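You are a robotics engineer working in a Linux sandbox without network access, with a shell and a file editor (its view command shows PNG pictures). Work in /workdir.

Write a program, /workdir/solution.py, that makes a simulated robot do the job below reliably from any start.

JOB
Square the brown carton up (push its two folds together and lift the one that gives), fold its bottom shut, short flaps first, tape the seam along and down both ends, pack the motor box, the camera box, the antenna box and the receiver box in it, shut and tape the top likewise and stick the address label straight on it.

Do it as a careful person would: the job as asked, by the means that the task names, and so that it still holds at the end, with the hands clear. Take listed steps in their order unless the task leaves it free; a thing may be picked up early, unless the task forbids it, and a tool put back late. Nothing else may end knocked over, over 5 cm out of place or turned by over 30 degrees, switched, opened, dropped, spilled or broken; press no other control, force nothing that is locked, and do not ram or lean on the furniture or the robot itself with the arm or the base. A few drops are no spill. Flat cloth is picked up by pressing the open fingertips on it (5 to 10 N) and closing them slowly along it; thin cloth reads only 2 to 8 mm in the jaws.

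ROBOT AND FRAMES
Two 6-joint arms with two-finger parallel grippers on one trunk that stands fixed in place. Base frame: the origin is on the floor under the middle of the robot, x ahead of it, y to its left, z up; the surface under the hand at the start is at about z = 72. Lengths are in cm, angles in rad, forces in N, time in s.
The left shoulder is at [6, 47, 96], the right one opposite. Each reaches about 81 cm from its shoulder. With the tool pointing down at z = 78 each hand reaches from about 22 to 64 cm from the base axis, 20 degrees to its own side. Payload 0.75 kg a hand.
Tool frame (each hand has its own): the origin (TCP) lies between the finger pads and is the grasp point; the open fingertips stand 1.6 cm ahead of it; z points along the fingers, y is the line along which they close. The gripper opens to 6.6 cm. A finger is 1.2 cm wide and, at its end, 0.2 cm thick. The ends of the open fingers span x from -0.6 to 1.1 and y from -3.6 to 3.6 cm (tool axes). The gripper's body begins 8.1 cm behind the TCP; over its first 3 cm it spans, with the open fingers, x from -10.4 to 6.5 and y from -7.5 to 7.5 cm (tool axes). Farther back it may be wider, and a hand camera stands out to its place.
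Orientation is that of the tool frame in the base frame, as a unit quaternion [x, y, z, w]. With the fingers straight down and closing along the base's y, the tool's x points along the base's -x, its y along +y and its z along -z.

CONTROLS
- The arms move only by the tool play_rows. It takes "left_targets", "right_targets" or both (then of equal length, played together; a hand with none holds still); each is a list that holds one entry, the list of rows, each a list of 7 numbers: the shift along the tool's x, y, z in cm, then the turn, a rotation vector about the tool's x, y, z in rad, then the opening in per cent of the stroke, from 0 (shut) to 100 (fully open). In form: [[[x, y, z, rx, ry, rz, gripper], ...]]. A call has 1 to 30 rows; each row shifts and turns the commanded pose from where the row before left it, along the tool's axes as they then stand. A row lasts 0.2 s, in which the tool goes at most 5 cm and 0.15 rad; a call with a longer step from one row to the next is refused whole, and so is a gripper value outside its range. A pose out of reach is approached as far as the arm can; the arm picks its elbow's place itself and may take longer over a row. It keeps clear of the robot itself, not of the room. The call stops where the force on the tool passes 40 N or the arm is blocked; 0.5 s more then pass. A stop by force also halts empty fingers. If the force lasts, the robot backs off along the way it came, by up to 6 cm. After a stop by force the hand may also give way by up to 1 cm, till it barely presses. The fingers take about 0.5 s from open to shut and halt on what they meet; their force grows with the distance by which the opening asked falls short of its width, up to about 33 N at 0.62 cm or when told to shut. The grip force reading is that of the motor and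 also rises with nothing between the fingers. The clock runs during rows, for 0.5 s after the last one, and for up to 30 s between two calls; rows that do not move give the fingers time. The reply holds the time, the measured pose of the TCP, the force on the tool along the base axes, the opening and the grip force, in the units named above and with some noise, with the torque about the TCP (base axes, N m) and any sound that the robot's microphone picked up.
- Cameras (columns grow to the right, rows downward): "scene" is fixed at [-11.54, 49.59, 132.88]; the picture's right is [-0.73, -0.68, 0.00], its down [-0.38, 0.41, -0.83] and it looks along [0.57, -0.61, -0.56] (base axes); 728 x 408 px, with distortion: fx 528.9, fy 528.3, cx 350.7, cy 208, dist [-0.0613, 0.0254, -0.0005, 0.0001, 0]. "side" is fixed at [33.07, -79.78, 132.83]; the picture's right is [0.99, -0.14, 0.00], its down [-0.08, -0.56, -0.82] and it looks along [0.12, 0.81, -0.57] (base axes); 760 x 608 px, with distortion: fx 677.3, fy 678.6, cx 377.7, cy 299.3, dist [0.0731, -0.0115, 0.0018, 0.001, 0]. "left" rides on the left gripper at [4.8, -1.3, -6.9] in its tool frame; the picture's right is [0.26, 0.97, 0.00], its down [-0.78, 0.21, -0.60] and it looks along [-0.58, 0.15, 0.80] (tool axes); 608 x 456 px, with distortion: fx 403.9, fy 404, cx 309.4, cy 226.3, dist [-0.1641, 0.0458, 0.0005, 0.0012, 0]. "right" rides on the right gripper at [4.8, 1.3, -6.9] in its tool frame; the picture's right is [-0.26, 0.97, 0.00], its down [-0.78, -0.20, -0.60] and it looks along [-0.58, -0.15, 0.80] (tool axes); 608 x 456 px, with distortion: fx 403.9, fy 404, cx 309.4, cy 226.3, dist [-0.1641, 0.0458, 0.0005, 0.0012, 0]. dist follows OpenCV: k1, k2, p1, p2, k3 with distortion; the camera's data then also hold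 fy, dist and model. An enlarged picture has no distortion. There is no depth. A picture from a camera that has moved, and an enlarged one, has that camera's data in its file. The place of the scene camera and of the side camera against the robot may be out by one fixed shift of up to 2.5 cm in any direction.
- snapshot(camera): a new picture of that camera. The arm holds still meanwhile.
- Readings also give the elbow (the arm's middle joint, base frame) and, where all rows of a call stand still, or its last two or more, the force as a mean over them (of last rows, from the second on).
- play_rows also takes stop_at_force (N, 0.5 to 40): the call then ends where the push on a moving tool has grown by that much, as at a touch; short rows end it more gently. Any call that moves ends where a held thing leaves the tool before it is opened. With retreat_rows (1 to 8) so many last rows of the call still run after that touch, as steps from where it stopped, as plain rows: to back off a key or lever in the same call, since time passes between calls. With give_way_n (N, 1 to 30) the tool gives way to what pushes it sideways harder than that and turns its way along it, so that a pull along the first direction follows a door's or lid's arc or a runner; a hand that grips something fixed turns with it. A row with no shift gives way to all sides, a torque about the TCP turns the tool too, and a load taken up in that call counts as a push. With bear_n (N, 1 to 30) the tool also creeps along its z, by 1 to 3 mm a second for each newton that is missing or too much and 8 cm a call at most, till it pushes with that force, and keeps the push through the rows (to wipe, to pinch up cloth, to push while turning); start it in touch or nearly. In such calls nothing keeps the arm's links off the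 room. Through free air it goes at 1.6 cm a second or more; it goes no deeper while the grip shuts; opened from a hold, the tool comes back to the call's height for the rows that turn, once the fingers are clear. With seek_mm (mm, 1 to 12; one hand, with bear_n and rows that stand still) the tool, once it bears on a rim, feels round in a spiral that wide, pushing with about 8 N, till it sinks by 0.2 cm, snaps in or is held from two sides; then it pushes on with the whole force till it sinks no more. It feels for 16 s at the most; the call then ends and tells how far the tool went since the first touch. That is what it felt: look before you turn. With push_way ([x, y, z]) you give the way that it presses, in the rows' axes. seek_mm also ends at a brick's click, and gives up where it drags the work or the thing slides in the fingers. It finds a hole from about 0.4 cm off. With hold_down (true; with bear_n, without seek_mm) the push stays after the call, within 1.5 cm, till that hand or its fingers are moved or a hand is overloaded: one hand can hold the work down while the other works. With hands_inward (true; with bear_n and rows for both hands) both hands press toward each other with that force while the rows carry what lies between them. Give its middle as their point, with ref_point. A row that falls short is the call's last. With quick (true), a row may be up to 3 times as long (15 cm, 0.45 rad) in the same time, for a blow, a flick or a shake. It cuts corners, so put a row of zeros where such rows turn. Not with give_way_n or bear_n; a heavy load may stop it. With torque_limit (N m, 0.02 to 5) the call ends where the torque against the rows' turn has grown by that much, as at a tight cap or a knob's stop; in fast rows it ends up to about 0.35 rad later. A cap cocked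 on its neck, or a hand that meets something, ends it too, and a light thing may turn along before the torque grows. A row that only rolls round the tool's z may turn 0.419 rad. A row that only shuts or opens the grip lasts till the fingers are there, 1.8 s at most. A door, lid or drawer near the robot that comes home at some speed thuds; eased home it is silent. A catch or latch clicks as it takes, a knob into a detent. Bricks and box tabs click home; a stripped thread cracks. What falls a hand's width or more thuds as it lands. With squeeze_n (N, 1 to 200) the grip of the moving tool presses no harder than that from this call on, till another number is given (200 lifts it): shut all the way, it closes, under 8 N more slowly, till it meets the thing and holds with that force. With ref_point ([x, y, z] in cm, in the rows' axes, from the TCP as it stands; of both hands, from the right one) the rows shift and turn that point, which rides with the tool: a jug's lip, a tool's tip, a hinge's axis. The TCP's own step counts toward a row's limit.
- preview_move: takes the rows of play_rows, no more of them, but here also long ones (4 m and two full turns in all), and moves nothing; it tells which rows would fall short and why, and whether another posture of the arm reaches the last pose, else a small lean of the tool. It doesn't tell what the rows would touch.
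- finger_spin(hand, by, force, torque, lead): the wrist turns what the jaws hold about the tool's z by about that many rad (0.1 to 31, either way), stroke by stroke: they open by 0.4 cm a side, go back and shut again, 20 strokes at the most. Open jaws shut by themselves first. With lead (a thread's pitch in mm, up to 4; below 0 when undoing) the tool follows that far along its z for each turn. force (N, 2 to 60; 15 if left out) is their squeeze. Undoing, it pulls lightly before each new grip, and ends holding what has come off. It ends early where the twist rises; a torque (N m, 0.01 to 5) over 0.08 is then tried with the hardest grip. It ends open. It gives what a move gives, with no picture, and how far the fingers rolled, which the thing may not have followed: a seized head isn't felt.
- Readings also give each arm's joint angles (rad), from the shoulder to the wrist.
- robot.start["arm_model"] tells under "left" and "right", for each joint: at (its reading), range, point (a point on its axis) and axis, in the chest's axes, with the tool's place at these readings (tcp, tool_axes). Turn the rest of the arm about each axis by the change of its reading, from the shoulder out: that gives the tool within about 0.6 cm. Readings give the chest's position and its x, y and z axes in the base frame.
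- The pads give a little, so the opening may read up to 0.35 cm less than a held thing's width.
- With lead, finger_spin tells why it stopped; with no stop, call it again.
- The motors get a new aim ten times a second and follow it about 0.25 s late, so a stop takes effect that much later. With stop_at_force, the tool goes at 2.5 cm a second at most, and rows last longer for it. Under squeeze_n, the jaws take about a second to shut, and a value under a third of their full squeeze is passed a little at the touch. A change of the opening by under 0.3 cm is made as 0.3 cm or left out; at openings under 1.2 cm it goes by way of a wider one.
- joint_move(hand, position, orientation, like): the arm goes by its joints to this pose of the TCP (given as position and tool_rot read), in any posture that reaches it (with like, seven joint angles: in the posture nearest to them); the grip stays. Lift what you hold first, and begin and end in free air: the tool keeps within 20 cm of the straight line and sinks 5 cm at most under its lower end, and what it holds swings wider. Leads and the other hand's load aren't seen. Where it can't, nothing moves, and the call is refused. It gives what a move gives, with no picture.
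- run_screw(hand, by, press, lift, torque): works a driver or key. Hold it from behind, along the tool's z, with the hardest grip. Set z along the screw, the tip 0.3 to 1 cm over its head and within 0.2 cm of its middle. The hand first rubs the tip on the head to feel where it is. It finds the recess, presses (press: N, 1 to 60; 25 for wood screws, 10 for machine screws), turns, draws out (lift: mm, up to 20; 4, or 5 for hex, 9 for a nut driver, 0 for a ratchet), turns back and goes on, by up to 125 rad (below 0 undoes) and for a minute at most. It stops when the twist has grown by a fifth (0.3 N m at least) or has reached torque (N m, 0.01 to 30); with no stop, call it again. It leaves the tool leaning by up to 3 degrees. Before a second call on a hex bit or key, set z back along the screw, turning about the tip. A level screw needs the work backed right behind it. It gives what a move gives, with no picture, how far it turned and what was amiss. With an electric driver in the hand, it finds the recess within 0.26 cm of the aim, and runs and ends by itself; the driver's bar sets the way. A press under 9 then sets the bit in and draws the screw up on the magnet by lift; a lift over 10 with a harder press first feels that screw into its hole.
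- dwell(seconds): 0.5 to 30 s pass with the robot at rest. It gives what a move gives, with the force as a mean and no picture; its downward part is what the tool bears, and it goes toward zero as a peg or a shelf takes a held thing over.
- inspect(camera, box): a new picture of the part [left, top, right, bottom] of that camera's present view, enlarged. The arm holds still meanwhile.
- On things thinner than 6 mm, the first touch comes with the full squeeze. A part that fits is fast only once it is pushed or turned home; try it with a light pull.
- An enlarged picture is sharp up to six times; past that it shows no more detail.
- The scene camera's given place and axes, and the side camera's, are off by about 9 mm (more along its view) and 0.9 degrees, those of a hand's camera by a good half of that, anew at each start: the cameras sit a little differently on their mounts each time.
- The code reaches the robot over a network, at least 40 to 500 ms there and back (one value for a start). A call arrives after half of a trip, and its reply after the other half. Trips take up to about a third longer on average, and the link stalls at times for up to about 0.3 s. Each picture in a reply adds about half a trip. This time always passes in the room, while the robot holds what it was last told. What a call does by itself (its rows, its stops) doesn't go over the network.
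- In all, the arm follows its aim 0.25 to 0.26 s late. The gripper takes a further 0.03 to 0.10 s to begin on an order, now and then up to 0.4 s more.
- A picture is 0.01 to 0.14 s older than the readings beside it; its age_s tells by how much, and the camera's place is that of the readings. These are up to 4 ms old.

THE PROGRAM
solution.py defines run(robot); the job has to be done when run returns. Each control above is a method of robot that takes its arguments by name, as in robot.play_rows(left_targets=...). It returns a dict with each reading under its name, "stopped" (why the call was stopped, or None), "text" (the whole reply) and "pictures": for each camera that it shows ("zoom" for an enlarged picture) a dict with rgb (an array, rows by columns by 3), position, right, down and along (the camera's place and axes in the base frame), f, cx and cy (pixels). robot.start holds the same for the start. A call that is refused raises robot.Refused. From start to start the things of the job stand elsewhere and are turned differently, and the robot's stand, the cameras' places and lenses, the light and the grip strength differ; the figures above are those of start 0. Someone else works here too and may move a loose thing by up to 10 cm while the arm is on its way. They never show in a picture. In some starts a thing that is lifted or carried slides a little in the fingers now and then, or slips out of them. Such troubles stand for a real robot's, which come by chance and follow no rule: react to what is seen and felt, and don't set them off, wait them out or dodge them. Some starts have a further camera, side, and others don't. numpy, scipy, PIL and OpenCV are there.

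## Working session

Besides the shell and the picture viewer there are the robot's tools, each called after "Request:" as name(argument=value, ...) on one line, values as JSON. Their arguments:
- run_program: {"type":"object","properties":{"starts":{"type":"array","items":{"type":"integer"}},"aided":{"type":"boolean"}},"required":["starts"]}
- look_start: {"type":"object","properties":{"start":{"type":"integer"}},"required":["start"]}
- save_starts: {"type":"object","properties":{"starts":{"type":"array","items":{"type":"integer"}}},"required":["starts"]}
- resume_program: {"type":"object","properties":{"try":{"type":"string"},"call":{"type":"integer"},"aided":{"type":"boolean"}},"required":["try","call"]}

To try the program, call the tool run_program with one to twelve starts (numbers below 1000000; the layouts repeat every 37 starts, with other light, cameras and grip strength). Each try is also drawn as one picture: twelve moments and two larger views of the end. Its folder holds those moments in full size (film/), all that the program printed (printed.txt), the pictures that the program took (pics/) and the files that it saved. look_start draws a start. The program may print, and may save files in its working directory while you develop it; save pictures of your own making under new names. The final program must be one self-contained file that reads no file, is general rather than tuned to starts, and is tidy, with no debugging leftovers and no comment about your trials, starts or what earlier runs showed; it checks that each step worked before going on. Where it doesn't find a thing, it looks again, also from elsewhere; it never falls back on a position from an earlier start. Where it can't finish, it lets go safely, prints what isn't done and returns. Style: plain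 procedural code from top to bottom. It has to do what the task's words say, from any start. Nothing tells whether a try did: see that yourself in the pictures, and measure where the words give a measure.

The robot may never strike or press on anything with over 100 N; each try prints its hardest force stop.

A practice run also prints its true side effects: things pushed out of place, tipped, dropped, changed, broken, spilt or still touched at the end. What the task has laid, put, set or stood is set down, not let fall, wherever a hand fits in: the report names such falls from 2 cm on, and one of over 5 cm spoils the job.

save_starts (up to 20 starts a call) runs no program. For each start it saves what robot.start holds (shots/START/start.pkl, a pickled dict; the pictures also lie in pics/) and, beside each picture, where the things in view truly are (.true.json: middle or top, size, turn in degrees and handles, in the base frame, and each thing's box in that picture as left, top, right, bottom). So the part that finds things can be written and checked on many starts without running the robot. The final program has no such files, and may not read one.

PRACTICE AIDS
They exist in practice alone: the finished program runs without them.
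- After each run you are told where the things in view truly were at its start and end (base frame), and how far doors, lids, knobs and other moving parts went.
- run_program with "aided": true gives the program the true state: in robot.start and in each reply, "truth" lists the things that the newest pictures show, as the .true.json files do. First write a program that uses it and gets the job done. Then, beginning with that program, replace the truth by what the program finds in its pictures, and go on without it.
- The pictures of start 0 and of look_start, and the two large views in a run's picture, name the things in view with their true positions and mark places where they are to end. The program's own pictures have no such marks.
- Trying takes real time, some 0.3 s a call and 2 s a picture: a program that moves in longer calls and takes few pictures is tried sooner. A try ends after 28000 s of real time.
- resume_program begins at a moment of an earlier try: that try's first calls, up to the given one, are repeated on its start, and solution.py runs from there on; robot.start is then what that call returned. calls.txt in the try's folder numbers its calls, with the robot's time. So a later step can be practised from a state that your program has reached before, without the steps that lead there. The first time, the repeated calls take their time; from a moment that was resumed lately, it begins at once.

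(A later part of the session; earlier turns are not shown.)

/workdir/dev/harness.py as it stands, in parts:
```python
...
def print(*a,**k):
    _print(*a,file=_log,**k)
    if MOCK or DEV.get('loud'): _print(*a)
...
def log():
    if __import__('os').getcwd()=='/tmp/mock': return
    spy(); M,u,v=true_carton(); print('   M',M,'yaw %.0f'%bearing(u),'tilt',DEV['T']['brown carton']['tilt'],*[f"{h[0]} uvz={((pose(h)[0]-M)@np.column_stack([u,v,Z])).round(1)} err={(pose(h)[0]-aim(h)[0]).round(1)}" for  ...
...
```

```bash
cd /workdir && cat src/2_sight.py
```

```text
# ---------------------------------------------------------------- pictures

LENS = {hand: vec(4.76, 1.26 * SIDE[hand], -8.52) for hand in HANDS}
GAZE = {hand: unit(vec(-0.58, -0.15 * SIDE[hand], 0.8)) for hand in HANDS}


def picture(hand):
    """A picture of a hand's camera without distortion, with the readings that belong to it."""
    shot = LINK["robot"].snapshot(camera=hand)["pictures"][hand]
    lens = np.array([[shot["f"], 0, shot["cx"]], [0, shot.get("fy", shot["f"]), shot["cy"]], [0, 0, 1]])
    rgb = cv2.undistort(shot["rgb"], lens, np.asarray(shot.get("dist", np.zeros(5)), float))
    axes = Rotation.from_matrix(np.column_stack([shot["right"], shot["down"], shot["along"]])).as_matrix()
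    view = dict(hand=hand, rgb=rgb, lens=lens, read=(read_joints(hand), np.asarray(shot["position"], float), axes),
                arms={arm: (read_joints(arm), width(arm)) for arm in HANDS})
    place(view, ARM[hand]["offset"], ARM[hand]["mount"])
    hide_arms(view, 14 if "white" in ARM[hand] else 30)
    return view


def hide_arms(view, margin):
    parts = [body(hand, q + ARM[hand]["offset"], opening) for hand, (q, opening) in view["arms"].items()]
    own = HANDS.index(view["hand"])
    view["hidden"] = cover(view, parts[own][:2] + parts[own][7:], margin) | cover(view, parts[1 - own], margin // 2)


def place(view, offset, mount):
    """Work out where the camera truly was, given the joints' offsets and the error of its mount."""
    q, eye, axes = view["read"]
    read_tip, read_tool = forward(view["hand"], q)
    tip, tool = forward(view["hand"], q + offset)
    view["eye"] = tip + tool @ (read_tool.T @ (eye - read_tip) + mount[:3])
    view["axes"] = tool @ read_tool.T @ axes @ cv2.Rodrigues(mount[3:])[0]


def project(view, points):
    seen = (points - view["eye"]) @ view["axes"]
    return (seen / np.maximum(seen[..., 2:], 0.5)) @ view["lens"][:2].T


def rays(view, pixels):
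    return np.column_stack([pixels, np.ones(len(pixels))]) @ np.linalg.inv(view["lens"]).T @ view["axes"].T


def cover(view, shapes, margin=0, scale=1.0):
    """A mask of the pixels that convex sets of points cover."""
    mask = np.zeros([round(side * scale) for side in view["rgb"].shape[:2]], np.uint8)
    for points in shapes:
        points = points[(points - view["eye"]) @ view["axes"][:, 2] > 0.5]
        if len(points) > 2:
            pixels = np.clip((project(view, points) + 0.5) * scale - 0.5, -4000, 4000)
            cv2.fillConvexPoly(mask, cv2.convexHull(np.round(pixels * 8).astype(np.int32)), 1, shift=3)
    return cv2.dilate(mask, np.ones((2 * margin + 1,) * 2, np.uint8)) > 0 if margin else mask > 0


# ---------------------------------------------------------------- calibration

def landmarks(view):
    grey = cv2.resize(cv2.cvtColor(view["rgb"], cv2.COLOR_RGB2GRAY), None, fx=2, fy=2, interpolation=cv2.INTER_CUBIC)
    mask = cv2.resize((~view["hidden"]).astype(np.uint8), grey.shape[::-1], interpolation=cv2.INTER_NEAREST)
    marks, looks = cv2.SIFT_create(1500, contrastThreshold=0.02).detectAndCompute(grey, mask)
    if len(marks) < 2:
        return np.zeros((0, 3)), None
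    pixels = (np.array([mark.pt for mark in marks]) - 0.75) / 2
    return rays(view, pixels) @ view["axes"], looks


def crossing(eyes0, rays0, eyes1, rays1):
    """Where pairs of rays come nearest, and by what angle they miss each other."""
    rays0, rays1 = (r / np.linalg.norm(r, axis=1, keepdims=True) for r in (rays0, rays1))
    base, normal = eyes1 - eyes0, np.cross(rays0, rays1)
    square = (normal**2).sum(1) + 1e-9
    depth = (np.cross(base, rays1) * normal).sum(1) / square
    spread = np.sqrt((np.cross(base, rays0)**2).sum(1) + (np.cross(base, rays1)**2).sum(1))
    return eyes0 + rays0 * depth[:, None], (base * normal).sum(1) / spread


def pair_landmarks(views):
    """Rows of (first view, second view, ray in the first, ray in the second) for landmarks seen twice."""
    marks, pairs = [landmarks(view) for view in views], []
    for i, j in itertools.combinations(range(len(views)), 2):
        if marks[i][1] is None or marks[j][1] is None or norm(views[i]["eye"] - views[j]["eye"]) < 3:
            continue
        alike = np.array([(a.queryIdx, a.trainIdx) for a, b in cv2.BFMatcher().knnMatch(marks[i][1], marks[j][1], k=2)
                          if a.distance < 0.72 * b.distance], int).reshape(-1, 2)
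        first, second = marks[i][0][alike[:, 0]], marks[j][0][alike[:, 1]]
        points, miss = crossing(views[i]["eye"], first @ views[i]["axes"].T, views[j]["eye"], second @ views[j]["axes"].T)
        likely = (np.abs(miss) < 0.14) & (np.abs(points[:, 2] - TABLE - 10) < 35) & (points[:, 0] > 10)
        if likely.sum() >= 10:
            first, second = first[likely], second[likely]
            fits = cv2.findEssentialMat(first[:, :2], second[:, :2], np.eye(3), cv2.RANSAC, 0.999, 0.003)[1]
            if fits is not None and fits.sum() >= 10:
                kept = np.flatnonzero(fits)
                pairs += [(i, j, *first[k], *second[k]) for k in kept[::1 + len(kept) // 120]]
    return np.array(pairs).reshape(-1, 8)


def calibrate(views):
    """Find the joints' offsets and the cameras' mount errors that make all views agree.

    Returns the landmarks' places, or None where the pictures do not settle it.
    """
    pairs = pair_landmarks(views)
    if len(pairs) < 150:
        return None
    i, j = pairs[:, :2].astype(int).T
    usual = np.tile(np.r_[np.radians([0.7, 0.7, 0.9, 2.5, 2.5, 2.5]), [0.5] * 3, [0.009] * 3], 2)

    def cross(x):
        for view in views:
            errors = (x * usual).reshape(2, 2, 6)[HANDS.index(view["hand"])]
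            place(view, *errors)
        eyes, axes = (np.array([view[key] for view in views]) for key in ("eye", "axes"))
        return crossing(eyes[i], np.einsum("nij,nj->ni", axes[i], pairs[:, 2:5]), eyes[j], np.einsum("nij,nj->ni", axes[j], pairs[:, 5:]))

    x = np.zeros(24)
    for noise in (0.05, 0.02, 0.008, 0.004, 0.002, 0.0015):
        def misfit(x):
            miss = cross(x)[1] / noise
            return np.r_[np.sign(miss) * np.sqrt(np.log1p(miss**2)), x]
        x = least_squares(misfit, x, method="lm", max_nfev=150).x
    points, miss = cross(x)
    good = np.abs(miss) < 0.003
    if good.mean() < 0.6:
        return None
    for hand, (offset, mount) in zip(HANDS, (x * usual).reshape(2, 2, 6)):
        ARM[hand]["q"] = ARM[hand]["q"] + offset - ARM[hand]["offset"]
        ARM[hand].update(offset=offset, mount=mount)
    for view in views:
        hide_arms(view, 14)
    for hand in HANDS:
        shades = np.vstack([shade(view)[~view["hidden"][::2, ::2]] for view in views if view["hand"] == hand])
        ARM[hand]["white"] = np.median(shades[(shades[:, 2] > 70) & (np.hypot(*shades.T[:2]) < 0.25)], axis=0)
    return points[good]


# ---------------------------------------------------------------- matching shapes to colours

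# hue, its spread either way (degrees) and the least strength, in the plane of log(red/green) and log(blue/green)
COLOURS = dict(brown=(-55, 16, 0.23), orange=(-57, 22, 0.3), red=(-4, 20, 0.17), yellow=(-81, 14, 0.28),
               green=(-147, 26, 0.13), blue=(130, 30, 0.28))


def shade(view):
    """A half-size picture of log(red/green), log(blue/green) and brightness."""
    red, green, blue = cv2.split(cv2.resize(view["rgb"].astype(np.float32), None, fx=0.5, fy=0.5, interpolation=cv2.INTER_AREA) + 5)
    return np.dstack([np.log(red / green), np.log(blue / green), (red + green + blue) / 3])


def filled(likeness, span):
    """A colour's map with the print and glare filled in that lie between patches less than a span of pixels apart."""
    _, patches, stats, _ = cv2.connectedComponentsWithStats((likeness > 0.2).astype(np.uint8))
    mask = (patches > 0) & (stats[patches, cv2.CC_STAT_AREA] >= 5)
    count, groups = cv2.connectedComponents(cv2.dilate(mask.astype(np.uint8), np.ones((span, span), np.uint8)))
    inside = np.full(likeness.shape, -1, np.float32)
    for group in range(1, count):
        cv2.fillConvexPoly(inside, cv2.convexHull(np.argwhere(mask & (groups == group))[:, ::-1].astype(np.int32)), 0.6)
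    return np.maximum(likeness, inside)


def solid(likeness):
    """A colour's map with everything filled in that it encloses."""
    outlines, _ = cv2.findContours((likeness > 0).astype(np.uint8), cv2.RETR_EXTERNAL, cv2.CHAIN_APPROX_SIMPLE)
    inside = cv2.drawContours(np.zeros(likeness.shape, np.uint8), outlines, -1, 1, cv2.FILLED)
    return np.where(cv2.erode(inside, np.ones((3, 3), np.uint8)), 1, likeness)


def tint(view, colour):
    """From -1 to 1, how much each pixel of the half-size picture has a colour; 0 where an arm hides it."""
    if colour not in view:
        white = ARM[view["hand"]]["white"]
        a, b, light = np.moveaxis(shade(view) - white * (1, 1, 0), -1, 0)
        strength = np.hypot(a, b)
        if colour.endswith(" box"):
            likeness = filled(tint(view, colour[:-4]), 51 if "close" in view else 21)
        elif colour == "carton":
            likeness = solid(tint(view, "brown"))
        elif colour in COLOURS:
            hue, spread, least = COLOURS[colour]
            off = np.abs(wrap(np.degrees(np.arctan2(b, a)) - hue))
            likeness = np.minimum.reduce([(spread - off) / 5, (strength / least - 1) * 3, (light - 16) / 5])
        elif colour == "white":
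            likeness = np.minimum((light / white[2] - 0.85) * 5, (0.19 - strength) * 15)
        else:
            likeness = np.minimum((0.68 - light / white[2]) * 8, (0.4 - strength) * 10)
        view[colour] = (np.clip(likeness, -1, 1) * ~view["hidden"][::2, ::2]).astype(np.float32)
    return view[colour]


def agreement(views, layers):
    """The sum of the tints under coloured shapes, listed from front to back, and the number of pixels that show."""
    total = count = 0
    for view in views:
        free = ~view["hidden"][::2, ::2]
        for colour, shapes in layers:
            mask = cover(view, shapes, scale=0.5) & free
            total, count, free = total + tint(view, colour)[mask].sum(), count + np.count_nonzero(mask), free & ~mask
    return total, count


def fit(views, model, guesses, steps, bonus=0.0):
    """The values for which a model's shapes best cover their colours, and their mean tint there.

    The bonus makes up for print and glare, which leave parts of a thing without its colour.
    """
    guesses, steps = np.atleast_2d(guesses).astype(float), np.diag(steps)
    views = [view for view in views if agreement([view], model(*guesses[0]))[1] > 40]

    def misfit(x):
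        total, count = agreement(views, model(*x @ steps))
        return -total - bonus * count

    def improve(x, size):
        simplex = x + np.vstack([0 * x, size * np.eye(len(x))])
        return minimize(misfit, x, method="Nelder-Mead", options=dict(initial_simplex=simplex, xatol=0.04, fatol=np.inf, maxfev=250)).x

    best = min((improve(x, 1) for x in guesses @ np.linalg.inv(steps)), key=misfit)
    best = improve(improve(best, -0.6), 0.25) @ steps
    total, count = agreement(views, model(*best))
    return best, total / (count + 100)


def in_view(views, parts):
    """Whether the pictures between them show most of the corners of some blocks."""
    points = np.vstack([corners(part) for part in parts])
    shown = np.zeros(len(points), bool)
    for view in views:
        columns, rows = np.clip(project(view, points) + 1, 0, np.add(view["hidden"].shape[::-1], 1)).astype(int).T
        shown |= ~np.pad(view["hidden"], 1, constant_values=True)[rows, columns]
    return shown.mean() >= 0.7


def spot(views, height, patches, middle, radius, yaws):
    """Search the plane at a height for a pattern of coloured rectangles (colour, x, y, length, width, weight).

    Returns x, y and yaw of the best place within a radius of the middle.
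    """
    cell, rim = 0.5, int(max(np.hypot(abs(x) + length / 2, abs(y) + wide / 2) for _, x, y, length, wide, _ in patches) * 2) + 1
    line = np.arange(-int(radius / cell) - rim, int(radius / cell) + rim + 1) * cell
    ground = np.stack(np.meshgrid(middle[0] + line, middle[1] + line, [height], indexing="ij"), -1)[:, :, 0]
    pixels = [((project(view, ground) - 0.5) / 2).astype(np.float32) for view in views]
    maps = {}
    for colour in {patch[0] for patch in patches}:
        layers = [cv2.remap(tint(view, colour), where, None, cv2.INTER_LINEAR) for view, where in zip(views, pixels)]
        maps[colour] = sum(layers) / (sum(np.abs(layer) for layer in layers) + 0.5)
    near = np.stack(np.meshgrid(*[np.arange(-rim, rim + 1) * cell] * 2, indexing="ij"), -1)
    outside = np.hypot(*np.meshgrid(line, line)) > radius
    found = []
    for yaw in yaws:
        local, score = near @ turn(Z, yaw)[:2, :2], 0
        for colour, x, y, length, wide, weight in patches:
            inside = (np.abs(local - (x, y)) < (length / 2, wide / 2)).all(-1).astype(np.float32)
            score = score + weight * cv2.filter2D(maps[colour], -1, inside / inside.sum())
        i, j = np.unravel_index(np.argmax(score - 99 * outside), outside.shape)
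        found.append((score[i, j], *ground[i, j, :2], yaw))
    return np.array(max(found)[1:])
```

```bash
cd /workdir && for b in motor camera antenna receiver; do grep -H "$b box err" runs/1[23][0-9]_*/log.txt | sed -E 's/runs.([0-9a-z_]+).log.txt: +/\1 /' | awk -v b=$b '{for(i=1;i<=NF;i++) if($i=="yaw") y=$(i+1); n++; if (y>7||y<-7) print} END{print b,n}' | cut -c1-100; done; cat dev/views.py | head -40
```

```text
135_start15 844.9 motor box err [0.2 0.3] yaw -41.0 q=0.65 cpu 0.2 
motor 155
camera 144
antenna 160
receiver 151
VIEWS={'left': [[0.925, 0.585, 1.28, -0.283, 1.195, 0.159], [1.118, 0.568, 1.57, -0.922, 1.457, -0.251], [1.005, 0.335, 1.55, -0.651, 1.116, -0.714], [0.928, -0.073, 2.114, -0.775, 1.216, -0.253], [0.383, -0.033, 2.048, -0.204, 0.811, -1.219], [0.149, -0.443, 2.507, 0.233, 0.832, -1.191], [0.599, 0.465, 1.434, 0.249, 1.135, -0.729], [0.733, 0.641, 0.978, 0.356, 1.724, -0.132], [0.365, 0.452, 1.308, 0.376, 1.8, -0.046], [0.348, 0.897, 1.202, 1.007, 1.79, -0.248], [0.222, 0.028, 2.399, 1.54, 0.899, 0.341], [0.581, -0.161, 2.568, 1.794, 0.626, -0.169], [0.392, 0.106, 2.404, 1.608, 0.925, -0.647], [-0.197, -0.234, 2.744, 1.377, 1.172, -0.587], [0.771, 0.251, 1.956, 1.138, 0.391, 0.158], [0.268, 0.077, 1.942, 0.738, 1.111, 0.962], [0.827, -0.037, 1.962, 0.327, 1.016, 1.068], [1.06, 0.068, 1.855, -0.007, 0.939, 1.227], [0.571, 0.341, 1.612, 0.112, 0.79, 1.23], [0.623, 0.487, 1.236, 0.597, 1.143, 1.642], [0.953, 0.035, 1.977, -0.25, 0.646, 2.502], [0.973, 0.857, 0.924, -0.522, 0.653, 2.652], [0.003, 0.173, 2.219, 1.554, 0.713, 2.015], [1.116, 0.537, 1.047, -0.793, 1.802, -1.482], [1.104, 0.692, 0.973, -0.819, 1.746, -2.293], [1.294, 0.711, 1.187, -1.211, 1.114, -2.493]], 'right': [[0.38, 0.44, 1.315, 0.6, 1.243, 1.441], [0.781, 0.536, 1.233, 0.988,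 0.874, 1.453], [0.763, 0.319, 1.796, 1.459, 0.39, 1.389], [0.634, 0.621, 0.962, 0.62, 1.128, 2.026], [0.954, 0.789, 0.986, -0.098, 0.696, 1.938], [0.794, 0.331, 1.615, -0.128, 0.78, 1.481], [1.139, 0.426, 1.657, -0.534, 0.414, 2.024], [1.028, 0.088, 1.993, -0.414, 0.496, 2.704], [0.962, 0.052, 1.943, -0.307, 1.054, 0.63], [1.167, 0.266, 1.793, -0.564, 1.525, 0.032], [0.956, 0.366, 1.383, -0.129, 1.721, -0.117], [0.482, 0.02, 1.901, 0.49, 1.129, 0.454], [0.396, 0.149, 1.983, 1.126, 1.038, 0.136], [0.617, 0.516, 1.223, 0.19, 1.676, -0.855], [0.906, 0.745, 0.762, -0.112, 1.777, -0.584], [0.96, 0.46, 1.471, -0.545, 0.988, -0.758], [0.368, 0.13, 2.089, -0.058, 0.457, -1.447], [0.076, 0.195, 1.927, 0.596, 1.099, -0.897], [0.958, 0.527, 1.169, -0.63, 1.669, -1.715], [1.155, 0.531, 1.69, -1.428, 0.976, -0.915], [1.37, 0.269, 2.113, -1.338, 1.373, -0.919], [1.488, 0.201, 2.033, -1.347, 1.075, -1.645], [1.293, 0.232, 1.975, -1.342, 0.641, -2.181], [1.213, 0.64, 1.245, -1.234, 0.666, -2.041], [0.777, 0.521, 1.182, -0.121, 0.879, -2.773], [-0.063, -0.277, 2.666, 1.749, 0.521, 1.96]]}
```

```bash
cd /workdir && for s in 0 11 23 33 24 31 6 8 15; do echo -n "$s: "; grep -h "hung" runs/135_start$s/log.txt | sed -E 's/ +hung +//; s/ +/ /g' | tr '\n' ' '; echo; done; W=200 dev/lg 135_start33 "CHECKPOINT tape_half2" | grep -v contrast | head -40
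```

```text
0: [0.19 0.12 1.25 0.94] [0.71 0.41 1.02 0.94] [2.17 0.58 1.13 0.93] [3.43 0.71 1.04 0.93] 
11: [ 3.41 -0.04 0.67 0.92] 
23: [4.08 0.42 1.13 0.91] [1.8 0.32 1.01 0.93] [6.9 0.86 0.45 0.92] [3.31 0.59 0.89 0.91] 
33: [6.27 0.19 1.02 0.9 ] [3.25 0.87 1.32 0.91] 
24: [-1.42 0.28 1.53 0.92] [1.43 0.29 1.13 0.9 ] [-1.73 0.16 1.67 0.93] [-0.47 0.19 1.34 0.91] [2.18 0.65 0.92 0.93] 
31: [2.35 0.97 1.62 0.89] [6.22 0.88 1.33 0.83] 
6: [-2.67 0.05 0.69 0.89] [-0.72 -0.41 0.86 0.9 ] [6.28 0.26 0.8 0.9 ] [2.37 0.64 0.95 0.92] [-0.73 0.45 0.62 0.89] [1.87 0.47 0.8 0.91] 
8: [ 5.02 -0.36 0.5 0.93] [2.07 0.57 0.2 0.92] [2.61 0.01 1. 0.93] [ 1.66 -0.05 1.12 0.94] 
15: [-0.38 -0.8 1.63 0.86] [3.43 0.12 1.75 0.88] [ 2.39 -0.42 1.57 0.86] 
CHECKPOINT tape_half2 call 244 t=476.3 real=662
480.9 carton x 37.5 y -10.2 yaw -271.0 N90 R95 F90 L95 err [-0.2 -0.6 0.1] yaw 0.0 q=0.86
tw eased plan 192.6 true-plan -8.6 hands-aim -2.1 span 1.5 mid err [ 0.4 -0.6 -0.3] mid [ 39.9 -10.6 87.4] true [ 42.4 -25.1 84.6]
517.5 carton x 41.0 y -10.1 yaw -177.2 N90 R95 F90 L95 err [-0.1 -0.5 0.1] yaw -1.2 q=0.88
tw eased plan 192.6 true-plan -0.6 hands-aim -0.2 span -0.4 mid err [-0.1 0. -0.4] mid [ 39.4 -10. 87.2] true [ 42.6 -24.4 84.6]
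553.0 carton x 39.6 y -9.7 yaw -168.2 N90 R95 F90 L95 err [ 0.1 -0.2 0.1] yaw -0.2 q=0.88
tw eased plan 90.0 true-plan -3.0 hands-aim -0.2 span -0.1 mid err [ 0. 0.1 -0.1] mid [38. -9.9 87.5] true [ 54. -10.5 84.6]
581.0 carton x 38.8 y -10.0 yaw -94.7 N90 R95 F90 L95 err [ 0.1 -0.5 0.1] yaw -1.7 q=0.89
598.0 gun err [-0.9 -0.2] yaw -1.0 q=0.85 (old)
600.6 gun err [-1. -0.4] yaw -0.7 q=0.63 
hung [3.25 0.87 1.32 0.91]
down t=628.8 roller uvz [-1.3 -0.7 0.7] swivel 4.3 (3.3) play -0.2 off model [ 0.4 0.3 -0.7] F [17. 12. 7.] w 2.18 grip 31.8 
630.1 heard: rip
634.5 heard: rip, rip, rip
edge t=634.5 roller uvz [ 9.1 -0.7 0.7] swivel 4.7 (3.3) play 1.2 off model [0.4 0.9 0.9] F [9. 4. 7.] w 2.18 grip 32.3 
leant t=639.0 roller uvz [12.1 -1.5 -2. ] swivel 4.6 (3.3) play -1.2 off model [ 0.3 -0.1 1. ] F [ 1. 0. -0.] w 2.18 grip 32.0 
over t=641.4 roller uvz [12.9 -1.7 -2.5] swivel 5.0 (3.3) play -1.5 off model [ 0.3 -0.1 1. ] F [-0. -1. 2.] w 2.18 grip 31.9 
643.6 heard: rip
w2 t=643.6 roller uvz [12.1 -1. -4.3] swivel 5.2 (3.3) play -6.3 off model [ 0.4 -2.2 0.6] F [ 8. -16. -4.] w 2.29 grip 33.6 
tab t=645.7 roller uvz [12.2 -0.4 -6.5] swivel 4.5 (3.3) play -7.0 off model [ 0.2 -2.4 0.6] F [ -0. -12. 3.] w 2.3 grip 32.7 
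649.6 heard: rip, rip
up t=649.6 roller uvz [12. -0.2 -0.9] swivel 4.8 (3.3) play -6.5 off model [ 0.4 -2.3 0.6] F [ 2. -9. -12.] w 2.3 grip 32.9 
652.7 heard: rip
again t=652.7 roller uvz [12.1 -1.1 -7.1] swivel 4.7 (3.3) play -6.3 off model [ 0.3 -2.2 0.6] F [ 1. -3. 1.] w 2.29 grip 33.3 
659.1 heard: snap
off t=659.1 roller uvz [23.2 -1.5 -6.6] swivel 4.4 (3.3) play -5.8 off model [ 0.1 -2. 0.5] F [ 8. 0. -2.] w 2.27 grip 32.8 
665.4 heard: thud
665.4 STOP stopped in row 5 (right hand): the held thing left the tool; the commanded pose is now the measured one
TROUBLE 665.4 call 338 tape_half:1782 > lay_gun_down:1719 > reach:492 > travel:2263 > travel:481 > play:2246 > play:376 stopped in row 5 (right hand): the held thing left the tool; the commanded pose 
tape half: stopped in row 5 (right hand): the held thing left the tool; the commanded pose is now the measured one
674.5 carton x 39.4 y -9.8 yaw -93.5 N90 R95 F90 L95 err [ 0.3 -0.1 0.1] yaw -0.5 q=0.88
687.6 find_gun gun NOT FOUND q=-0.28
692.4 find_gun gun NOT FOUND q=0.82
695.2 find_gun gun NOT FOUND q=0.77
701.0 find_gun gun NOT FOUND q=-0.17
TROUBLE 701.0 call 357 tape_half:1779 > take_gun:1666 > locate_gun:1637 > locate:986 the tape gun is not to be seen
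tape half: the tape gun is not to be seen
711.5 carton x 39.2 y -10.1 yaw -93.8 N90 R95 F90 L95 err [ 0.3 -0.3 0.1] yaw -0.8 q=0.87
724.0 find_gun gun NOT FOUND q=-0.37
728.5 find_gun gun NOT FOUND q=0.79
```

```bash
cd /workdir && W=220 dev/lg 135_start23 "CHECKPOINT tape_half3" "CHECKPOINT tape_half4" | grep -v contrast | head -14; echo; W=220 dev/lg 135_start6 "CHECKPOINT tape_half3" "CHECKPOINT stick" | grep -v contrast | head -70
```

```text
CHECKPOINT tape_half3 call 501 t=1000.8 real=1183
1003.9 carton x 37.5 y -10.4 yaw -92.8 N50 R95 F50 L95 err [ 0.4 -0.2 0. ] yaw 1.2 q=0.89
1015.7 gun err [ 0.5 -0.1] yaw 0.6 q=0.87 (old)
1018.9 gun err [ 0.6 -0.1] yaw 0.5 q=0.93 
1031.1 STOP stopped in row 11 (right hand): the held thing left the tool; the commanded pose is now the measured one
TROUBLE 1031.1 call 517 tape_half:1779 > take_gun:1680 > move:414 > play:2246 > play:376 stopped in row 11 (right hand): the held thing left the tool; the commanded pose is now the measured one
tape half: stopped in row 11 (right hand): the held thing left the tool; the commanded pose is now the measured one
1040.5 carton x 37.5 y -9.8 yaw -93.1 N54 R95 F54 L95 err [0.4 0.2 0. ] yaw 0.9 q=0.89
1053.5 gun err [0.5 0. ] yaw 1.0 q=0.72 (old)
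1056.2 gun err [ 0.7 -0.1] yaw 0.6 q=0.88 
hung [6.9 0.86 0.45 0.92]
down t=1083.3 roller uvz [-1.1 -0.8 0.7] swivel 7.4 (6.9) play -0.2 off model [ 0.7 -0.1 -1.2] F [11. 9. 2.] w 2.17 grip 27.2 
1084.8 heard: rip
1089.2 heard: rip, rip, rip

CHECKPOINT tape_half3 call 516 t=937.2 real=1133
939.5 carton x 38.5 y -9.2 yaw -92.9 N50 R95 F50 L95 err [0.2 0.4 0. ] yaw 0.1 q=0.89
950.1 gun err [ 0.3 -0. ] yaw 0.5 q=0.84 (old)
952.5 gun err [ 0.3 -0.1] yaw 0.1 q=0.87 
963.1 STOP stopped in row 5 (right hand): the held thing left the tool; the commanded pose is now the measured one
TROUBLE 963.1 call 532 tape_half:1779 > take_gun:1680 > move:414 > play:2246 > play:376 stopped in row 5 (right hand): the held thing left the tool; the commanded pose is now the measured one
tape half: stopped in row 5 (right hand): the held thing left the tool; the commanded pose is now the measured one
972.1 carton x 38.2 y -9.1 yaw -92.3 N54 R95 F54 L95 err [0.2 0.5 0. ] yaw -0.3 q=0.90
984.8 gun err [0.2 0. ] yaw 0.8 q=0.88 (old)
987.1 gun err [ 0.4 -0.1] yaw 0.4 q=0.88 
hung [6.28 0.26 0.8 0.9 ]
down t=1012.3 roller uvz [-1.5 -0.2 0.8] swivel 7.1 (6.3) play -0.4 off model [ 0.3 -0.3 -0.5] F [9. 8. 2.] w 2.17 grip 24.8 
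1013.5 heard: rip
1017.8 heard: rip, rip, rip
edge t=1017.8 roller uvz [9.7 0.1 0.7] swivel 6.7 (6.3) play 0.2 off model [ 0.2 -0.1 0.3] F [10. 4. 3.] w 2.17 grip 25.0 
leant t=1022.2 roller uvz [12.3 -0.7 -1.7] swivel 7.4 (6.3) play -1.9 off model [ 0.5 -0.9 0.1] F [ 1. -1. -1.] w 2.2 grip 24.9 
over t=1024.4 roller uvz [13.7 -0.1 -2.7] swivel 6.7 (6.3) play -2.4 off model [ 0.3 -1.1 0.1] F [ 1. -2. 0.] w 2.2 grip 24.7 
1026.7 heard: rip
w2 t=1026.7 roller uvz [12.4 0.3 -4.3] swivel 6.9 (6.3) play -6.7 off model [ 0.2 -2.8 -0.3] F [ 7. -11. -7.] w 2.3 grip 24.4 
1028.7 heard: rip, snap, rip
tab t=1028.7 roller uvz [12.3 0.5 -6.4] swivel 6.5 (6.3) play -6.3 off model [ 0.1 -2.7 -0.2] F [ 1. -8. 1.] w 2.31 grip 24.6 
1032.6 heard: snap, rip, rip
up t=1032.6 roller uvz [11.6 0.6 0.3] swivel 6.7 (6.3) play -6.3 off model [ 0.1 -2.7 -0.3] F [ 1. -4. -8.] w 2.3 grip 24.9 
again t=1035.7 roller uvz [11.3 0.6 0.4] swivel 14.7 (6.3) play 8.2 off model [ 3.5 3.2 -0.4] F [ 2. -22. 20.] w 2.5 grip 25.3 
1041.9 heard: snap
off t=1041.9 roller uvz [22. -2.3 -4.1] swivel 11.8 (6.3) play -0.3 off model [ 2.1 -0.3 -1.3] F [-5. 2. -7.] w 2.17 grip 24.6 
carton [30.5, -9.3, 77.2] 88.0 90 Bt=90.6 Ft=90.7 Lt=97.2 Rt=94.9
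CHECKPOINT tape_half4 call 589 t=1061.1 real=1255
1064.9 carton x 38.1 y -9.5 yaw -272.5 N90 R95 F90 L95 err [-0.1 0.1 0. ] yaw -0.5 q=0.88
tw eased plan 192.6 true-plan -2.6 hands-aim -1.7 span -0.2 mid err [ 0.3 0.1 -0.2] mid [39.8 -9.9 80. ] true [ 39.9 -10.1 77.2]
1100.5 carton x 40.0 y -9.8 yaw -169.6 N90 R95 F90 L95 err [0.3 0.2 0. ] yaw 0.4 q=0.89
tw eased plan 90.0 true-plan -9.0 hands-aim -1.8 span 0.8 mid err [ 0.4 -0.1 -0.2] mid [ 39.4 -10.1 80. ] true [ 39.7 -10.2 77.2]
1127.3 carton x 39.9 y -10.1 yaw -98.6 N90 R95 F90 L95 err [0.2 0.1 0. ] yaw -0.6 q=0.88
tw eased plan 90.0 true-plan -3.0 hands-aim -2.1 span -0.4 mid err [ 0.3 0. -0.2] mid [ 39.3 -10. 80.1] true [ 39.2 -10. 77.2]
1147.5 carton x 39.3 y -10.1 yaw -92.8 N90 R95 F90 L95 err [ 0.2 -0. 0. ] yaw 0.2 q=0.88
1163.2 gun err [0.3 0.1] yaw 1.1 q=0.82 (old)
1165.5 gun err [ 0.4 -0. ] yaw 0.5 q=0.87 
hung [2.37 0.64 0.95 0.92]
down t=1190.6 roller uvz [-1.1 0.1 1.4] swivel 3.5 (2.4) play -0.1 off model [ 0.3 -0.2 -0.8] F [11. 7. 1.] w 2.17 grip 24.7 
1196.0 heard: rip, snap
edge t=1196.0 roller uvz [11.4 0.5 0.7] swivel 3.0 (2.4) play -0.0 off model [ 0.2 -0.1 -0.2] F [13. 4. -1.] w 2.17 grip 24.4 
leant t=1200.4 roller uvz [13. -0. -0.7] swivel 2.9 (2.4) play -1.0 off model [ 0.2 -0.5 -0.4] F [-0. 1. -2.] w 2.18 grip 25.2 
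over t=1202.6 roller uvz [14.3 0.7 -1.4] swivel 2.9 (2.4) play -0.6 off model [ 0.1 -0.4 -0.3] F [-0. -2. 1.] w 2.18 grip 24.8 
w2 t=1204.9 roller uvz [12.3 0.8 -3. ] swivel 2.8 (2.4) play -6.0 off model [ 0.1 -2.6 -0.7] F [ 9. -8. -8.] w 2.3 grip 24.5 
tab t=1206.9 roller uvz [12.4 1. -5.3] swivel 2.8 (2.4) play -6.4 off model [ 0.1 -2.7 -0.7] F [-0. -3. 1.] w 2.3 grip 24.9 
up t=1210.7 roller uvz [11.7 1. 0.7] swivel 2.4 (2.4) play -6.5 off model [-0.1 -2.7 -0.7] F [ 2. 0. -12.] w 2.29 grip 24.8 
1213.8 heard: rip
again t=1213.8 roller uvz [11.6 1.1 0.3] swivel 7.6 (2.4) play 7.7 off model [ 2.1 2.9 -0.4] F [ -0. -16. 18.] w 2.33 grip 25.2 
1220.4 heard: snap
off t=1220.4 roller uvz [23.7 0.1 -4.9] swivel 3.3 (2.4) play -3.8 off model [ 0.3 -1.7 -0.7] F [-9. 2. -7.] w 2.24 grip 24.9 
TROUBLE 1248.2 call 690 tape_half:1783 > locate:986 the tape is not to be seen
tape half: the tape is not to be seen
1260.2 carton x 39.4 y -9.9 yaw -92.3 N90 R95 F90 L95 err [0. 0.4 0. ] yaw 0.7 q=0.89
1272.1 gun err [0.2 0. ] yaw -0.0 q=0.84 (old)
1274.7 gun err [ 0.4 -0.1] yaw -0.3 q=0.86 
hung [-0.73 0.45 0.62 0.89]
1300.0 heard: rip
down t=1300.0 roller uvz [-1.8 -0.3 0.7] swivel 0.2 (-0.7) play -0.2 off model [ 0.3 -0.2 -0.5] F [ 9. 7. -2.] w 2.17 grip 25.2 
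1301.2 heard: rip
1305.4 heard: rip, rip, rip
edge t=1305.4 roller uvz [8.7 0.4 0.7] swivel -0.4 (-0.7) play 1.6 off model [0.1 0.4 0.7] F [11. 3. 3.] w 2.18 grip 24.0 
1309.9 heard: rip
leant t=1309.9 roller uvz [10.4 0. 0.7] swivel 0.3 (-0.7) play 3.5 off model [0.4 1.2 0.5] F [2. 0. 2.] w 2.22 grip 25.0 
over t=1312.1 roller uvz [13.1 0.3 -2.2] swivel 0.1 (-0.7) play -1.0 off model [ 0.4 -0.5 0.4] F [ 1. -2. 1.] w 2.18 grip 24.9 
1314.3 heard: rip
w2 t=1314.3 roller uvz [12.5 0.7 -4.5] swivel 0.8 (-0.7) play -6.5 off model [ 0.5 -2.7 -0. ] F [ 8. -14. -9.] w 2.3 grip 24.6 
1316.5 heard: snap, rip
tab t=1316.5 roller uvz [12.3 1.1 -6.6] swivel 0.6 (-0.7) play -6.2 off model [ 0.5 -2.7 0. ] F [-1. -9. 1.] w 2.31 grip 25.1 
up t=1320.3 roller uvz [12.3 1.8 -0.5] swivel 0.4 (-0.7) play -6.4 off model [ 0.4 -2.6 -0. ] F [ 1. -8. -11.] w 2.33 grip 24.9 
again t=1323.3 roller uvz [11.2 1.8 0.4] swivel 5.5 (-0.7) play 9.5 off model [2.6 3.7 0.3] F [ 0. -24. 20.] w 2.6 grip 25.3 
```

```bash
cd /workdir && cat dev/tp; dev/tp 135_ | cut -c1-230
```

```text
#!/usr/bin/env python3
import sys,re,glob
for pat in sys.argv[1:]:
  for f in sorted(glob.glob(f'/workdir/runs/{pat}*/log.txt')):
    out=[];cur=None
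    for l in open(f):
        l=l.strip()
        if l.startswith('CHECKPOINT'): step=l.split()[1]
        if l.startswith('hung'): cur=[f.split('/')[3][4:],step[-1],re.sub(' +',' ',l[5:])]; out.append(cur); continue
        if cur is None: continue
        m=re.search('heard: (.*)',l)
        if m: cur.append(''.join(w.strip()[0].upper() for w in m[1].split(',')))
        m=re.match(r'(down|edge|leant|over|w2|tab|up|again|off) t=.*uvz \[(.*?)\].*off model \[(.*?)\]',l)
        if m: cur.append(m[1][:2]+('(%s|%s)'%(' '.join(m[2].split()),m[3].split()[0]) if m[1]=='down' else ''))
        m=re.match(r'contrast \[(.*?)\]',l)
        if m and cur[-1]!='x': cur.append('+' if min(map(float,m[1].split() or [0]))>.045 else 'x')
        if l.startswith('CHECKPOINT'): cur=None
    for o in out: print(' '.join(o).replace('+ ','+'))
start0 1 [0.19 0.12 1.25 0.94] R do(-1.5 0. 0.7|0.1) RRR ed le ov R w2 ta RR up R ag S of +++++
start0 2 [0.71 0.41 1.02 0.94] R do(-1.4 -0.8 0.7|0.4) RRR ed le ov R w2 R ta RR up R ag RR RS of +++++
start0 3 [2.17 0.58 1.13 0.93] R do(-1.2 -0. 0.7|-0.2) RRR ed le ov R w2 SR ta SRR up RSR ag S of +++++
start0 4 [3.43 0.71 1.04 0.93] do(-1.2 -0.8 1.1|0.2) R RRR ed le ov R w2 SR ta SRR up RSR ag S of +++++
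start11 1 [ 3.41 -0.04 0.67 0.92] R do(-1.1 -0.5 0.7|1.2) RRR ed le ov R w2 R ta RR up R ag R RS of +++++
start15 1 [-0.38 -0.8 1.63 0.86] R do(-2.4 1.1 0.7|0.2) RRR ed R le ov SR w2 ta up ag S of +++x
start15 1 [3.43 0.12 1.75 0.88] R do(-1.7 -0.5 0.7|0.6) RRR ed R le ov SR w2 ta RR up R ag S of +++++
start15 2 [ 2.39 -0.42 1.57 0.86] R do(-2.8 0. 0.7|0.5) RRR ed R le ov R w2 ta R up R ag S of +++++
start23 1 [4.08 0.42 1.13 0.91] R do(-1.4 0.2 0.7|0.2) RRR ed le ov R w2 R ta RR up R ag RR RRS of +++++
start23 2 [1.8 0.32 1.01 0.93] R do(-1.8 -1. 0.7|1.) RRR ed le ov R w2 R ta RR up R ag RR RS of +++++
start23 3 [6.9 0.86 0.45 0.92] do(-1.1 -0.8 0.7|0.7) R RRR ed R le ov R w2 SR ta SRR up ag S of +++++
start23 4 [3.31 0.59 0.89 0.91] do(-0.9 -0.6 0.9|0.7) R RRR ed le ov R w2 RSR ta SRR up R ag R RS of +++++
start24 1 [-1.42 0.28 1.53 0.92] R do(-1.6 0.2 0.7|0.2) R RRR ed RR le ov R w2 ta RR up R ag S of +++++
start24 2 [1.43 0.29 1.13 0.9 ] R do(-1.6 0.4 0.7|-0.4) R RRR ed R le ov R w2 ta R up R ag S of +++++
start24 3 [-1.73 0.16 1.67 0.93] do(-1. 0.9 0.9|0.1) R RRR ed le ov R w2 SR ta up ag S of +++++
start24 4 [-0.47 0.19 1.34 0.91] R do(-2. 0.4 0.7|0.1) R RRR ed R le ov w2 S
start24 4 [2.18 0.65 0.92 0.93] R do(-1.8 -0.2 0.7|0.6) R RRR ed R le ov R w2 RSR ta SR up SR ag RRS of +++++
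start31 1 [2.35 0.97 1.62 0.89] do(-1.3 -0. 0.8|-0.2) R RRR ed R le ov R w2 ta RR up R ag S of +++++
start31 2 [6.22 0.88 1.33 0.83] do(-1.9 -1.3 0.7|-0.) R RRR ed R le ov SR w2 ta R up R ag S of +++++
start33 1 [6.27 0.19 1.02 0.9 ] do(-1.2 -0.7 0.8|0.7) R RRR ed le ov R w2 R ta R up R ag S of +++++
start33 2 [3.25 0.87 1.32 0.91] do(-1.3 -0.7 0.7|0.4) R RRR ed le ov R w2 ta RR up R ag S of T
start6 1 [-2.67 0.05 0.69 0.89] R do(-0.8 0.4 0.7|-0.2) RRR ed le ov R w2 ta R up R ag S of +++++
start6 2 [-0.72 -0.41 0.86 0.9 ] R do(-1.3 0. 0.7|0.) RRR ed le ov R w2 R ta RR up R ag S of +++++
start6 3 [6.28 0.26 0.8 0.9 ] do(-1.5 -0.2 0.8|0.3) R RRR ed le ov R w2 RSR ta SRR up ag S of +++++
start6 4 [2.37 0.64 0.95 0.92] do(-1.1 0.1 1.4|0.3) RS ed le ov w2 ta up R ag S of +x
start6 4 [-0.73 0.45 0.62 0.89] R do(-1.8 -0.3 0.7|0.3) R RRR ed R le ov R w2 SR ta up ag S of
start6 4 [1.87 0.47 0.8 0.91] do(-1.1 -0.4 0.7|0.2) R RRR ed le ov R w2 SR ta SRR up RSR ag S of +++++
start8 1 [ 5.02 -0.36 0.5 0.93] R do(-2.3 -0.6 0.7|0.9) RRR ed R le ov R w2 ta RR up R ag S of +++++
start8 2 [2.07 0.57 0.2 0.92] R do(-2. -0.1 0.7|-0.2) R RRR ed R le ov R w2 ta R up R ag S of +++++
start8 3 [2.61 0.01 1. 0.93] do(-1.1 -0.1 0.8|0.2) R RRR ed le ov R w2 SR ta SRR up ag S of +++++
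start8 4 [ 1.66 -0.05 1.12 0.94] do(-1.5 -0.3 0.7|0.1) R RRR ed R le ov R w2 SR ta SR up RRSR ag S of +++++
```

```bash
cd /workdir && python3 - <<'P'
import re,glob
for f in sorted(glob.glob('runs/135_*/log.txt')):
    row=[]
    for l in open(f):
        l=l.strip()
        if l.startswith('CHECKPOINT'): step=l.split()[1][-1]
        m=re.match(r'(down|edge|leant|over|w2|tab|up|again|off) t=.*uvz \[(.*?)\].*play (\S+).*F \[(.*?)\]',l)
        if m:
            if m[1]=='down':
                if row: print(*row)
                row=[f[14:-8],step]
            v=[float(x) for x in m[2].split()]
            if m[1] in('edge','leant','w2','tab','up','again'): row.append('%s(%.1f,%.1f)'%(m[1][0],v[0],v[2])+('Fz%d'%float(m[4].split()[2]) if m[1]=='again' else ''))
    if row: print(*row)
P
W=220 dev/lg 135_start24 "CHECKPOINT tape_half4" | sed -n '8,24p'; W=220 dev/lg 135_start6 "CHECKPOINT tape_half4" | grep -B6 -A6 "lay_gun_down"
```

```text
0 1 e(9.2,0.7) l(10.2,1.0) w(12.5,-4.5) t(12.5,-6.4) u(12.6,-1.1) a(12.4,-7.1)Fz0
0 2 e(9.2,0.7) l(10.4,0.8) w(12.4,-4.3) t(12.4,-6.3) u(11.5,0.3) a(7.8,0.9)Fz15
0 3 e(9.5,0.6) l(10.1,0.8) w(12.3,-4.5) t(12.2,-6.7) u(12.3,-0.8) a(12.3,-7.3)Fz1
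0 4 e(9.7,0.7) l(12.3,-1.9) w(12.3,-4.5) t(12.3,-6.5) u(12.4,-0.6) a(12.4,-7.1)Fz1
11 1 e(9.4,0.7) l(10.5,0.7) w(12.6,-4.2) t(12.7,-6.2) u(12.0,0.3) a(7.8,0.9)Fz15
15 1 e(8.3,0.8) l(10.1,0.9) w(12.6,-5.1) t(12.6,-7.1) u(12.7,-1.6) a(12.6,-7.8)Fz2
15 1 e(8.6,0.7) l(10.1,0.9) w(12.6,-4.8) t(12.6,-6.9) u(12.7,-1.6) a(12.6,-7.7)Fz1
15 2 e(8.5,0.7) l(10.0,0.8) w(12.1,-4.2) t(12.3,-6.7) u(12.2,-1.0) a(12.1,-7.4)Fz1
23 1 e(8.9,0.7) l(10.6,0.7) w(12.3,-4.1) t(12.4,-6.1) u(11.4,0.5) a(7.9,0.9)Fz14
23 2 e(9.1,0.6) l(12.3,-1.7) w(12.3,-4.0) t(12.2,-5.9) u(10.5,0.8) a(8.3,0.7)Fz14
23 3 e(9.0,0.6) l(10.2,0.8) w(12.3,-4.3) t(12.4,-6.5) u(11.4,0.3) a(11.3,0.4)Fz24
23 4 e(9.9,0.7) l(12.5,-1.4) w(12.4,-3.9) t(12.4,-6.0) u(11.2,0.5) a(8.2,0.9)Fz14
24 1 e(7.9,0.7) l(9.1,0.9) w(12.0,-4.8) t(12.0,-6.9) u(12.2,-1.6) a(12.2,-7.6)Fz2
24 2 e(8.4,0.8) l(9.8,0.9) w(12.7,-4.9) t(12.8,-7.0) u(12.8,-1.7) a(12.8,-7.8)Fz2
24 3 e(9.5,0.7) l(10.2,0.8) w(12.6,-4.4) t(12.4,-6.4) u(11.5,0.4) a(11.6,0.2)Fz24
24 4 e(8.1,0.7) l(9.1,0.8) w(11.3,0.3)
24 4 e(8.6,0.8) l(10.3,0.7) w(12.3,-4.0) t(12.3,-6.3) u(10.1,0.8) a(7.4,0.8)Fz14
31 1 e(8.3,0.8) l(9.8,1.0) w(12.5,-4.8) t(12.6,-7.0) u(12.5,-1.5) a(12.7,-7.8)Fz1
31 2 e(7.8,0.7) l(8.9,0.8) w(12.0,-5.3) t(12.0,-7.4) u(11.9,-1.7) a(11.9,-8.0)Fz-1
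33 1 e(9.4,0.8) l(10.4,0.8) w(12.5,-4.3) t(12.5,-6.4) u(12.5,-0.6) a(12.5,-6.6)Fz2
33 2 e(9.1,0.7) l(12.1,-2.0) w(12.1,-4.3) t(12.2,-6.5) u(12.0,-0.9) a(12.1,-7.1)Fz1
6 1 e(9.7,0.7) l(10.6,1.0) w(12.7,-4.6) t(12.5,-6.6) u(12.5,-0.9) a(12.5,-7.2)Fz-1
6 2 e(9.6,0.8) l(12.1,-1.8) w(12.0,-4.2) t(12.1,-6.3) u(12.2,-0.9) a(12.2,-7.2)Fz0
6 3 e(9.7,0.7) l(12.3,-1.7) w(12.4,-4.3) t(12.3,-6.4) u(11.6,0.3) a(11.3,0.4)Fz20
6 4 e(11.4,0.7) l(13.0,-0.7) w(12.3,-3.0) t(12.4,-5.3) u(11.7,0.7) a(11.6,0.3)Fz18
6 4 e(8.7,0.7) l(10.4,0.7) w(12.5,-4.5) t(12.3,-6.6) u(12.3,-0.5) a(11.2,0.4)Fz20
6 4 e(9.1,0.7) l(9.9,0.8) w(12.4,-4.6) t(12.6,-6.9) u(12.5,-1.1) a(12.5,-7.6)Fz0
8 1 e(8.7,0.8) l(10.4,0.8) w(12.4,-4.7) t(12.3,-6.4) u(12.5,-1.2) a(12.3,-7.2)Fz0
8 2 e(8.6,0.7) l(9.9,0.8) w(12.1,-4.4) t(12.2,-6.5) u(12.2,-0.8) a(12.1,-6.9)Fz0
8 3 e(9.5,0.6) l(12.3,-1.8) w(12.1,-4.4) t(12.1,-6.5) u(11.3,0.3) a(11.2,0.3)Fz23
8 4 e(8.8,0.7) l(9.7,0.9) w(12.4,-4.8) t(12.5,-6.8) u(12.5,-1.1) a(12.5,-7.6)Fz2
1243.8 carton x 40.9 y -13.4 yaw -96.6 N90 R95 F90 L95 err [0.7 0.5 0. ] yaw 1.4 q=0.85
tw eased plan 90.0 true-plan -3.0 hands-aim -1.8 span -0.3 mid err [0.4 0.1 0.3] mid [ 39.4 -12.9 80.6] true [ 39.1 -13.4 77.3]
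1268.8 carton x 39.7 y -13.0 yaw -92.3 N90 R95 F90 L95 err [0.7 0.5 0. ] yaw 0.7 q=0.85
1288.3 gun err [0.3 0.2] yaw 1.2 q=0.83 (old)
1291.1 gun err [0.3 0.4] yaw -0.2 q=0.58 
hung [-0.47 0.19 1.34 0.91]
1320.4 heard: rip
down t=1320.4 roller uvz [-2. 0.4 0.7] swivel -2.2 (-0.5) play -0.2 off model [ 0.1 -0. -0.7] F [14. 7. 5.] w 2.16 grip 31.9 
1321.9 heard: rip
1326.2 heard: rip, rip, rip
edge t=1326.2 roller uvz [8.1 0.1 0.7] swivel -2.3 (-0.5) play 1.1 off model [0.3 0.5 0.6] F [10. 3. 6.] w 2.16 grip 31.9 
1330.7 heard: rip
leant t=1330.7 roller uvz [ 9.1 -0.3 0.8] swivel -3.0 (-0.5) play 3.2 off model [0. 1.6 0.7] F [ 2. -0. 4.] w 2.19 grip 32.9 
over t=1333.2 roller uvz [11.6 -0. 0.2] swivel -0.5 (-0.5) play 3.2 off model [1. 1.6 0.7] F [ 1. -11. 12.] w 2.19 grip 33.3 
w2 t=1335.7 roller uvz [11.3 0.2 0.3] swivel 5.9 (-0.5) play 0.8 off model [3.6 0.7 0.4] F [ 4. -30. 12.] w 2.16 grip 32.7 
1337.7 STOP stopped in row 5 (right hand): the force on the tool passed its limit at 40 N (the readings are from after the stop); the commanded pose is now the measured one
TROUBLE 1337.7 call 691 tape_half:1780 > run_tape:1751 > move:414 > play:2246 > play:376 stopped in row 5 (right hand): the force on the tool passed its limit at 40 N (the readings are from after the stop); the commanded
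tab t=1316.5 roller uvz [12.3 1.1 -6.6] swivel 0.6 (-0.7) play -6.2 off model [ 0.5 -2.7 0. ] F [-1. -9. 1.] w 2.31 grip 25.1 
up t=1320.3 roller uvz [12.3 1.8 -0.5] swivel 0.4 (-0.7) play -6.4 off model [ 0.4 -2.6 -0. ] F [ 1. -8. -11.] w 2.33 grip 24.9 
again t=1323.3 roller uvz [11.2 1.8 0.4] swivel 5.5 (-0.7) play 9.5 off model [2.6 3.7 0.3] F [ 0. -24. 20.] w 2.6 grip 25.3 
1329.6 heard: snap
off t=1329.6 roller uvz [21.8 -1.4 -4.1] swivel 3.6 (-0.7) play 0.4 off model [ 1.6 0. -1.1] F [-9. 2. -8.] w 2.17 grip 24.9 
1338.9 STOP stopped in row 13 (right hand): the force on the tool passed its limit at 57 N (the readings are from after the stop); the commanded pose is now the measured one
TROUBLE 1338.9 call 745 tape_half:1782 > lay_gun_down:1720 > move:414 > play:2246 > play:376 stopped in row 13 (right hand): the force on the tool passed its limit at 57 N (the readings are from after the stop); the comm
tape half: stopped in row 13 (right hand): the force on the tool passed its limit at 57 N (the readings are from after the stop); the commanded pose is now the measured one
1357.6 carton x 39.6 y -10.4 yaw -93.5 N90 R95 F90 L95 err [-0. 0.1 0. ] yaw -0.5 q=0.89
1371.1 gun err [0.2 0. ] yaw 0.4 q=0.89 (old)
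1373.4 gun err [ 0.3 -0.1] yaw -0.2 q=0.88 
hung [1.87 0.47 0.8 0.91]
down t=1398.7 roller uvz [-1.1 -0.4 0.7] swivel 2.7 (1.9) play -0.4 off model [ 0.2 -0.3 -0.6] F [13. 10. 2.] w 2.17 grip 24.7 
```

```bash
cd /workdir/dev && cat tv.py; python3 tv.py 135_start0 135_start23 135_start8
```

```text
from vw import *
import re
ims=[]
for run in sys.argv[1:]:
    L=open(f'/workdir/runs/{run}/log.txt').read(); ck=[(m[1],int(m[2])) for m in re.finditer(r'CHECKPOINT (\w+) call (\d+)',L)]
    fs=sorted(glob.glob(f'/workdir/runs/{run}/view_*.pkl')); ns=[int(f[-8:-4]) for f in fs]
    for (n,a),(_,b) in zip(ck,ck[1:]):
        if n.startswith('tape_half'):
            f=[f for f,k in zip(fs,ns) if a<k<=b][-1]; v=load(f); c=v['job']['carton']; m,ax=carton_frame(c); top=m+5.3*Z; u,w=ax[:,0],ax[:,1]
            g=np.arange(-9,9,.075); tp=top+np.stack(np.meshgrid(np.arange(-12,11.37,.075),g,indexing='ij'),-1)@np.array([u,w]); wall=top+11.37*u+np.stack(np.meshgrid(np.arange(0,9,.075),g,indexing='ij'),-1)@np.array([-Z,w])
            im=cv2.remap(v['rgb'],project(v,np.vstack([tp,wall])).astype(np.float32),None,cv2.INTER_LINEAR); cv2.putText(im,run[9:]+' '+n[-1],(2,14),0,.5,(255,255,255)); ims.append(im)
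sheet(ims,8,160)
```

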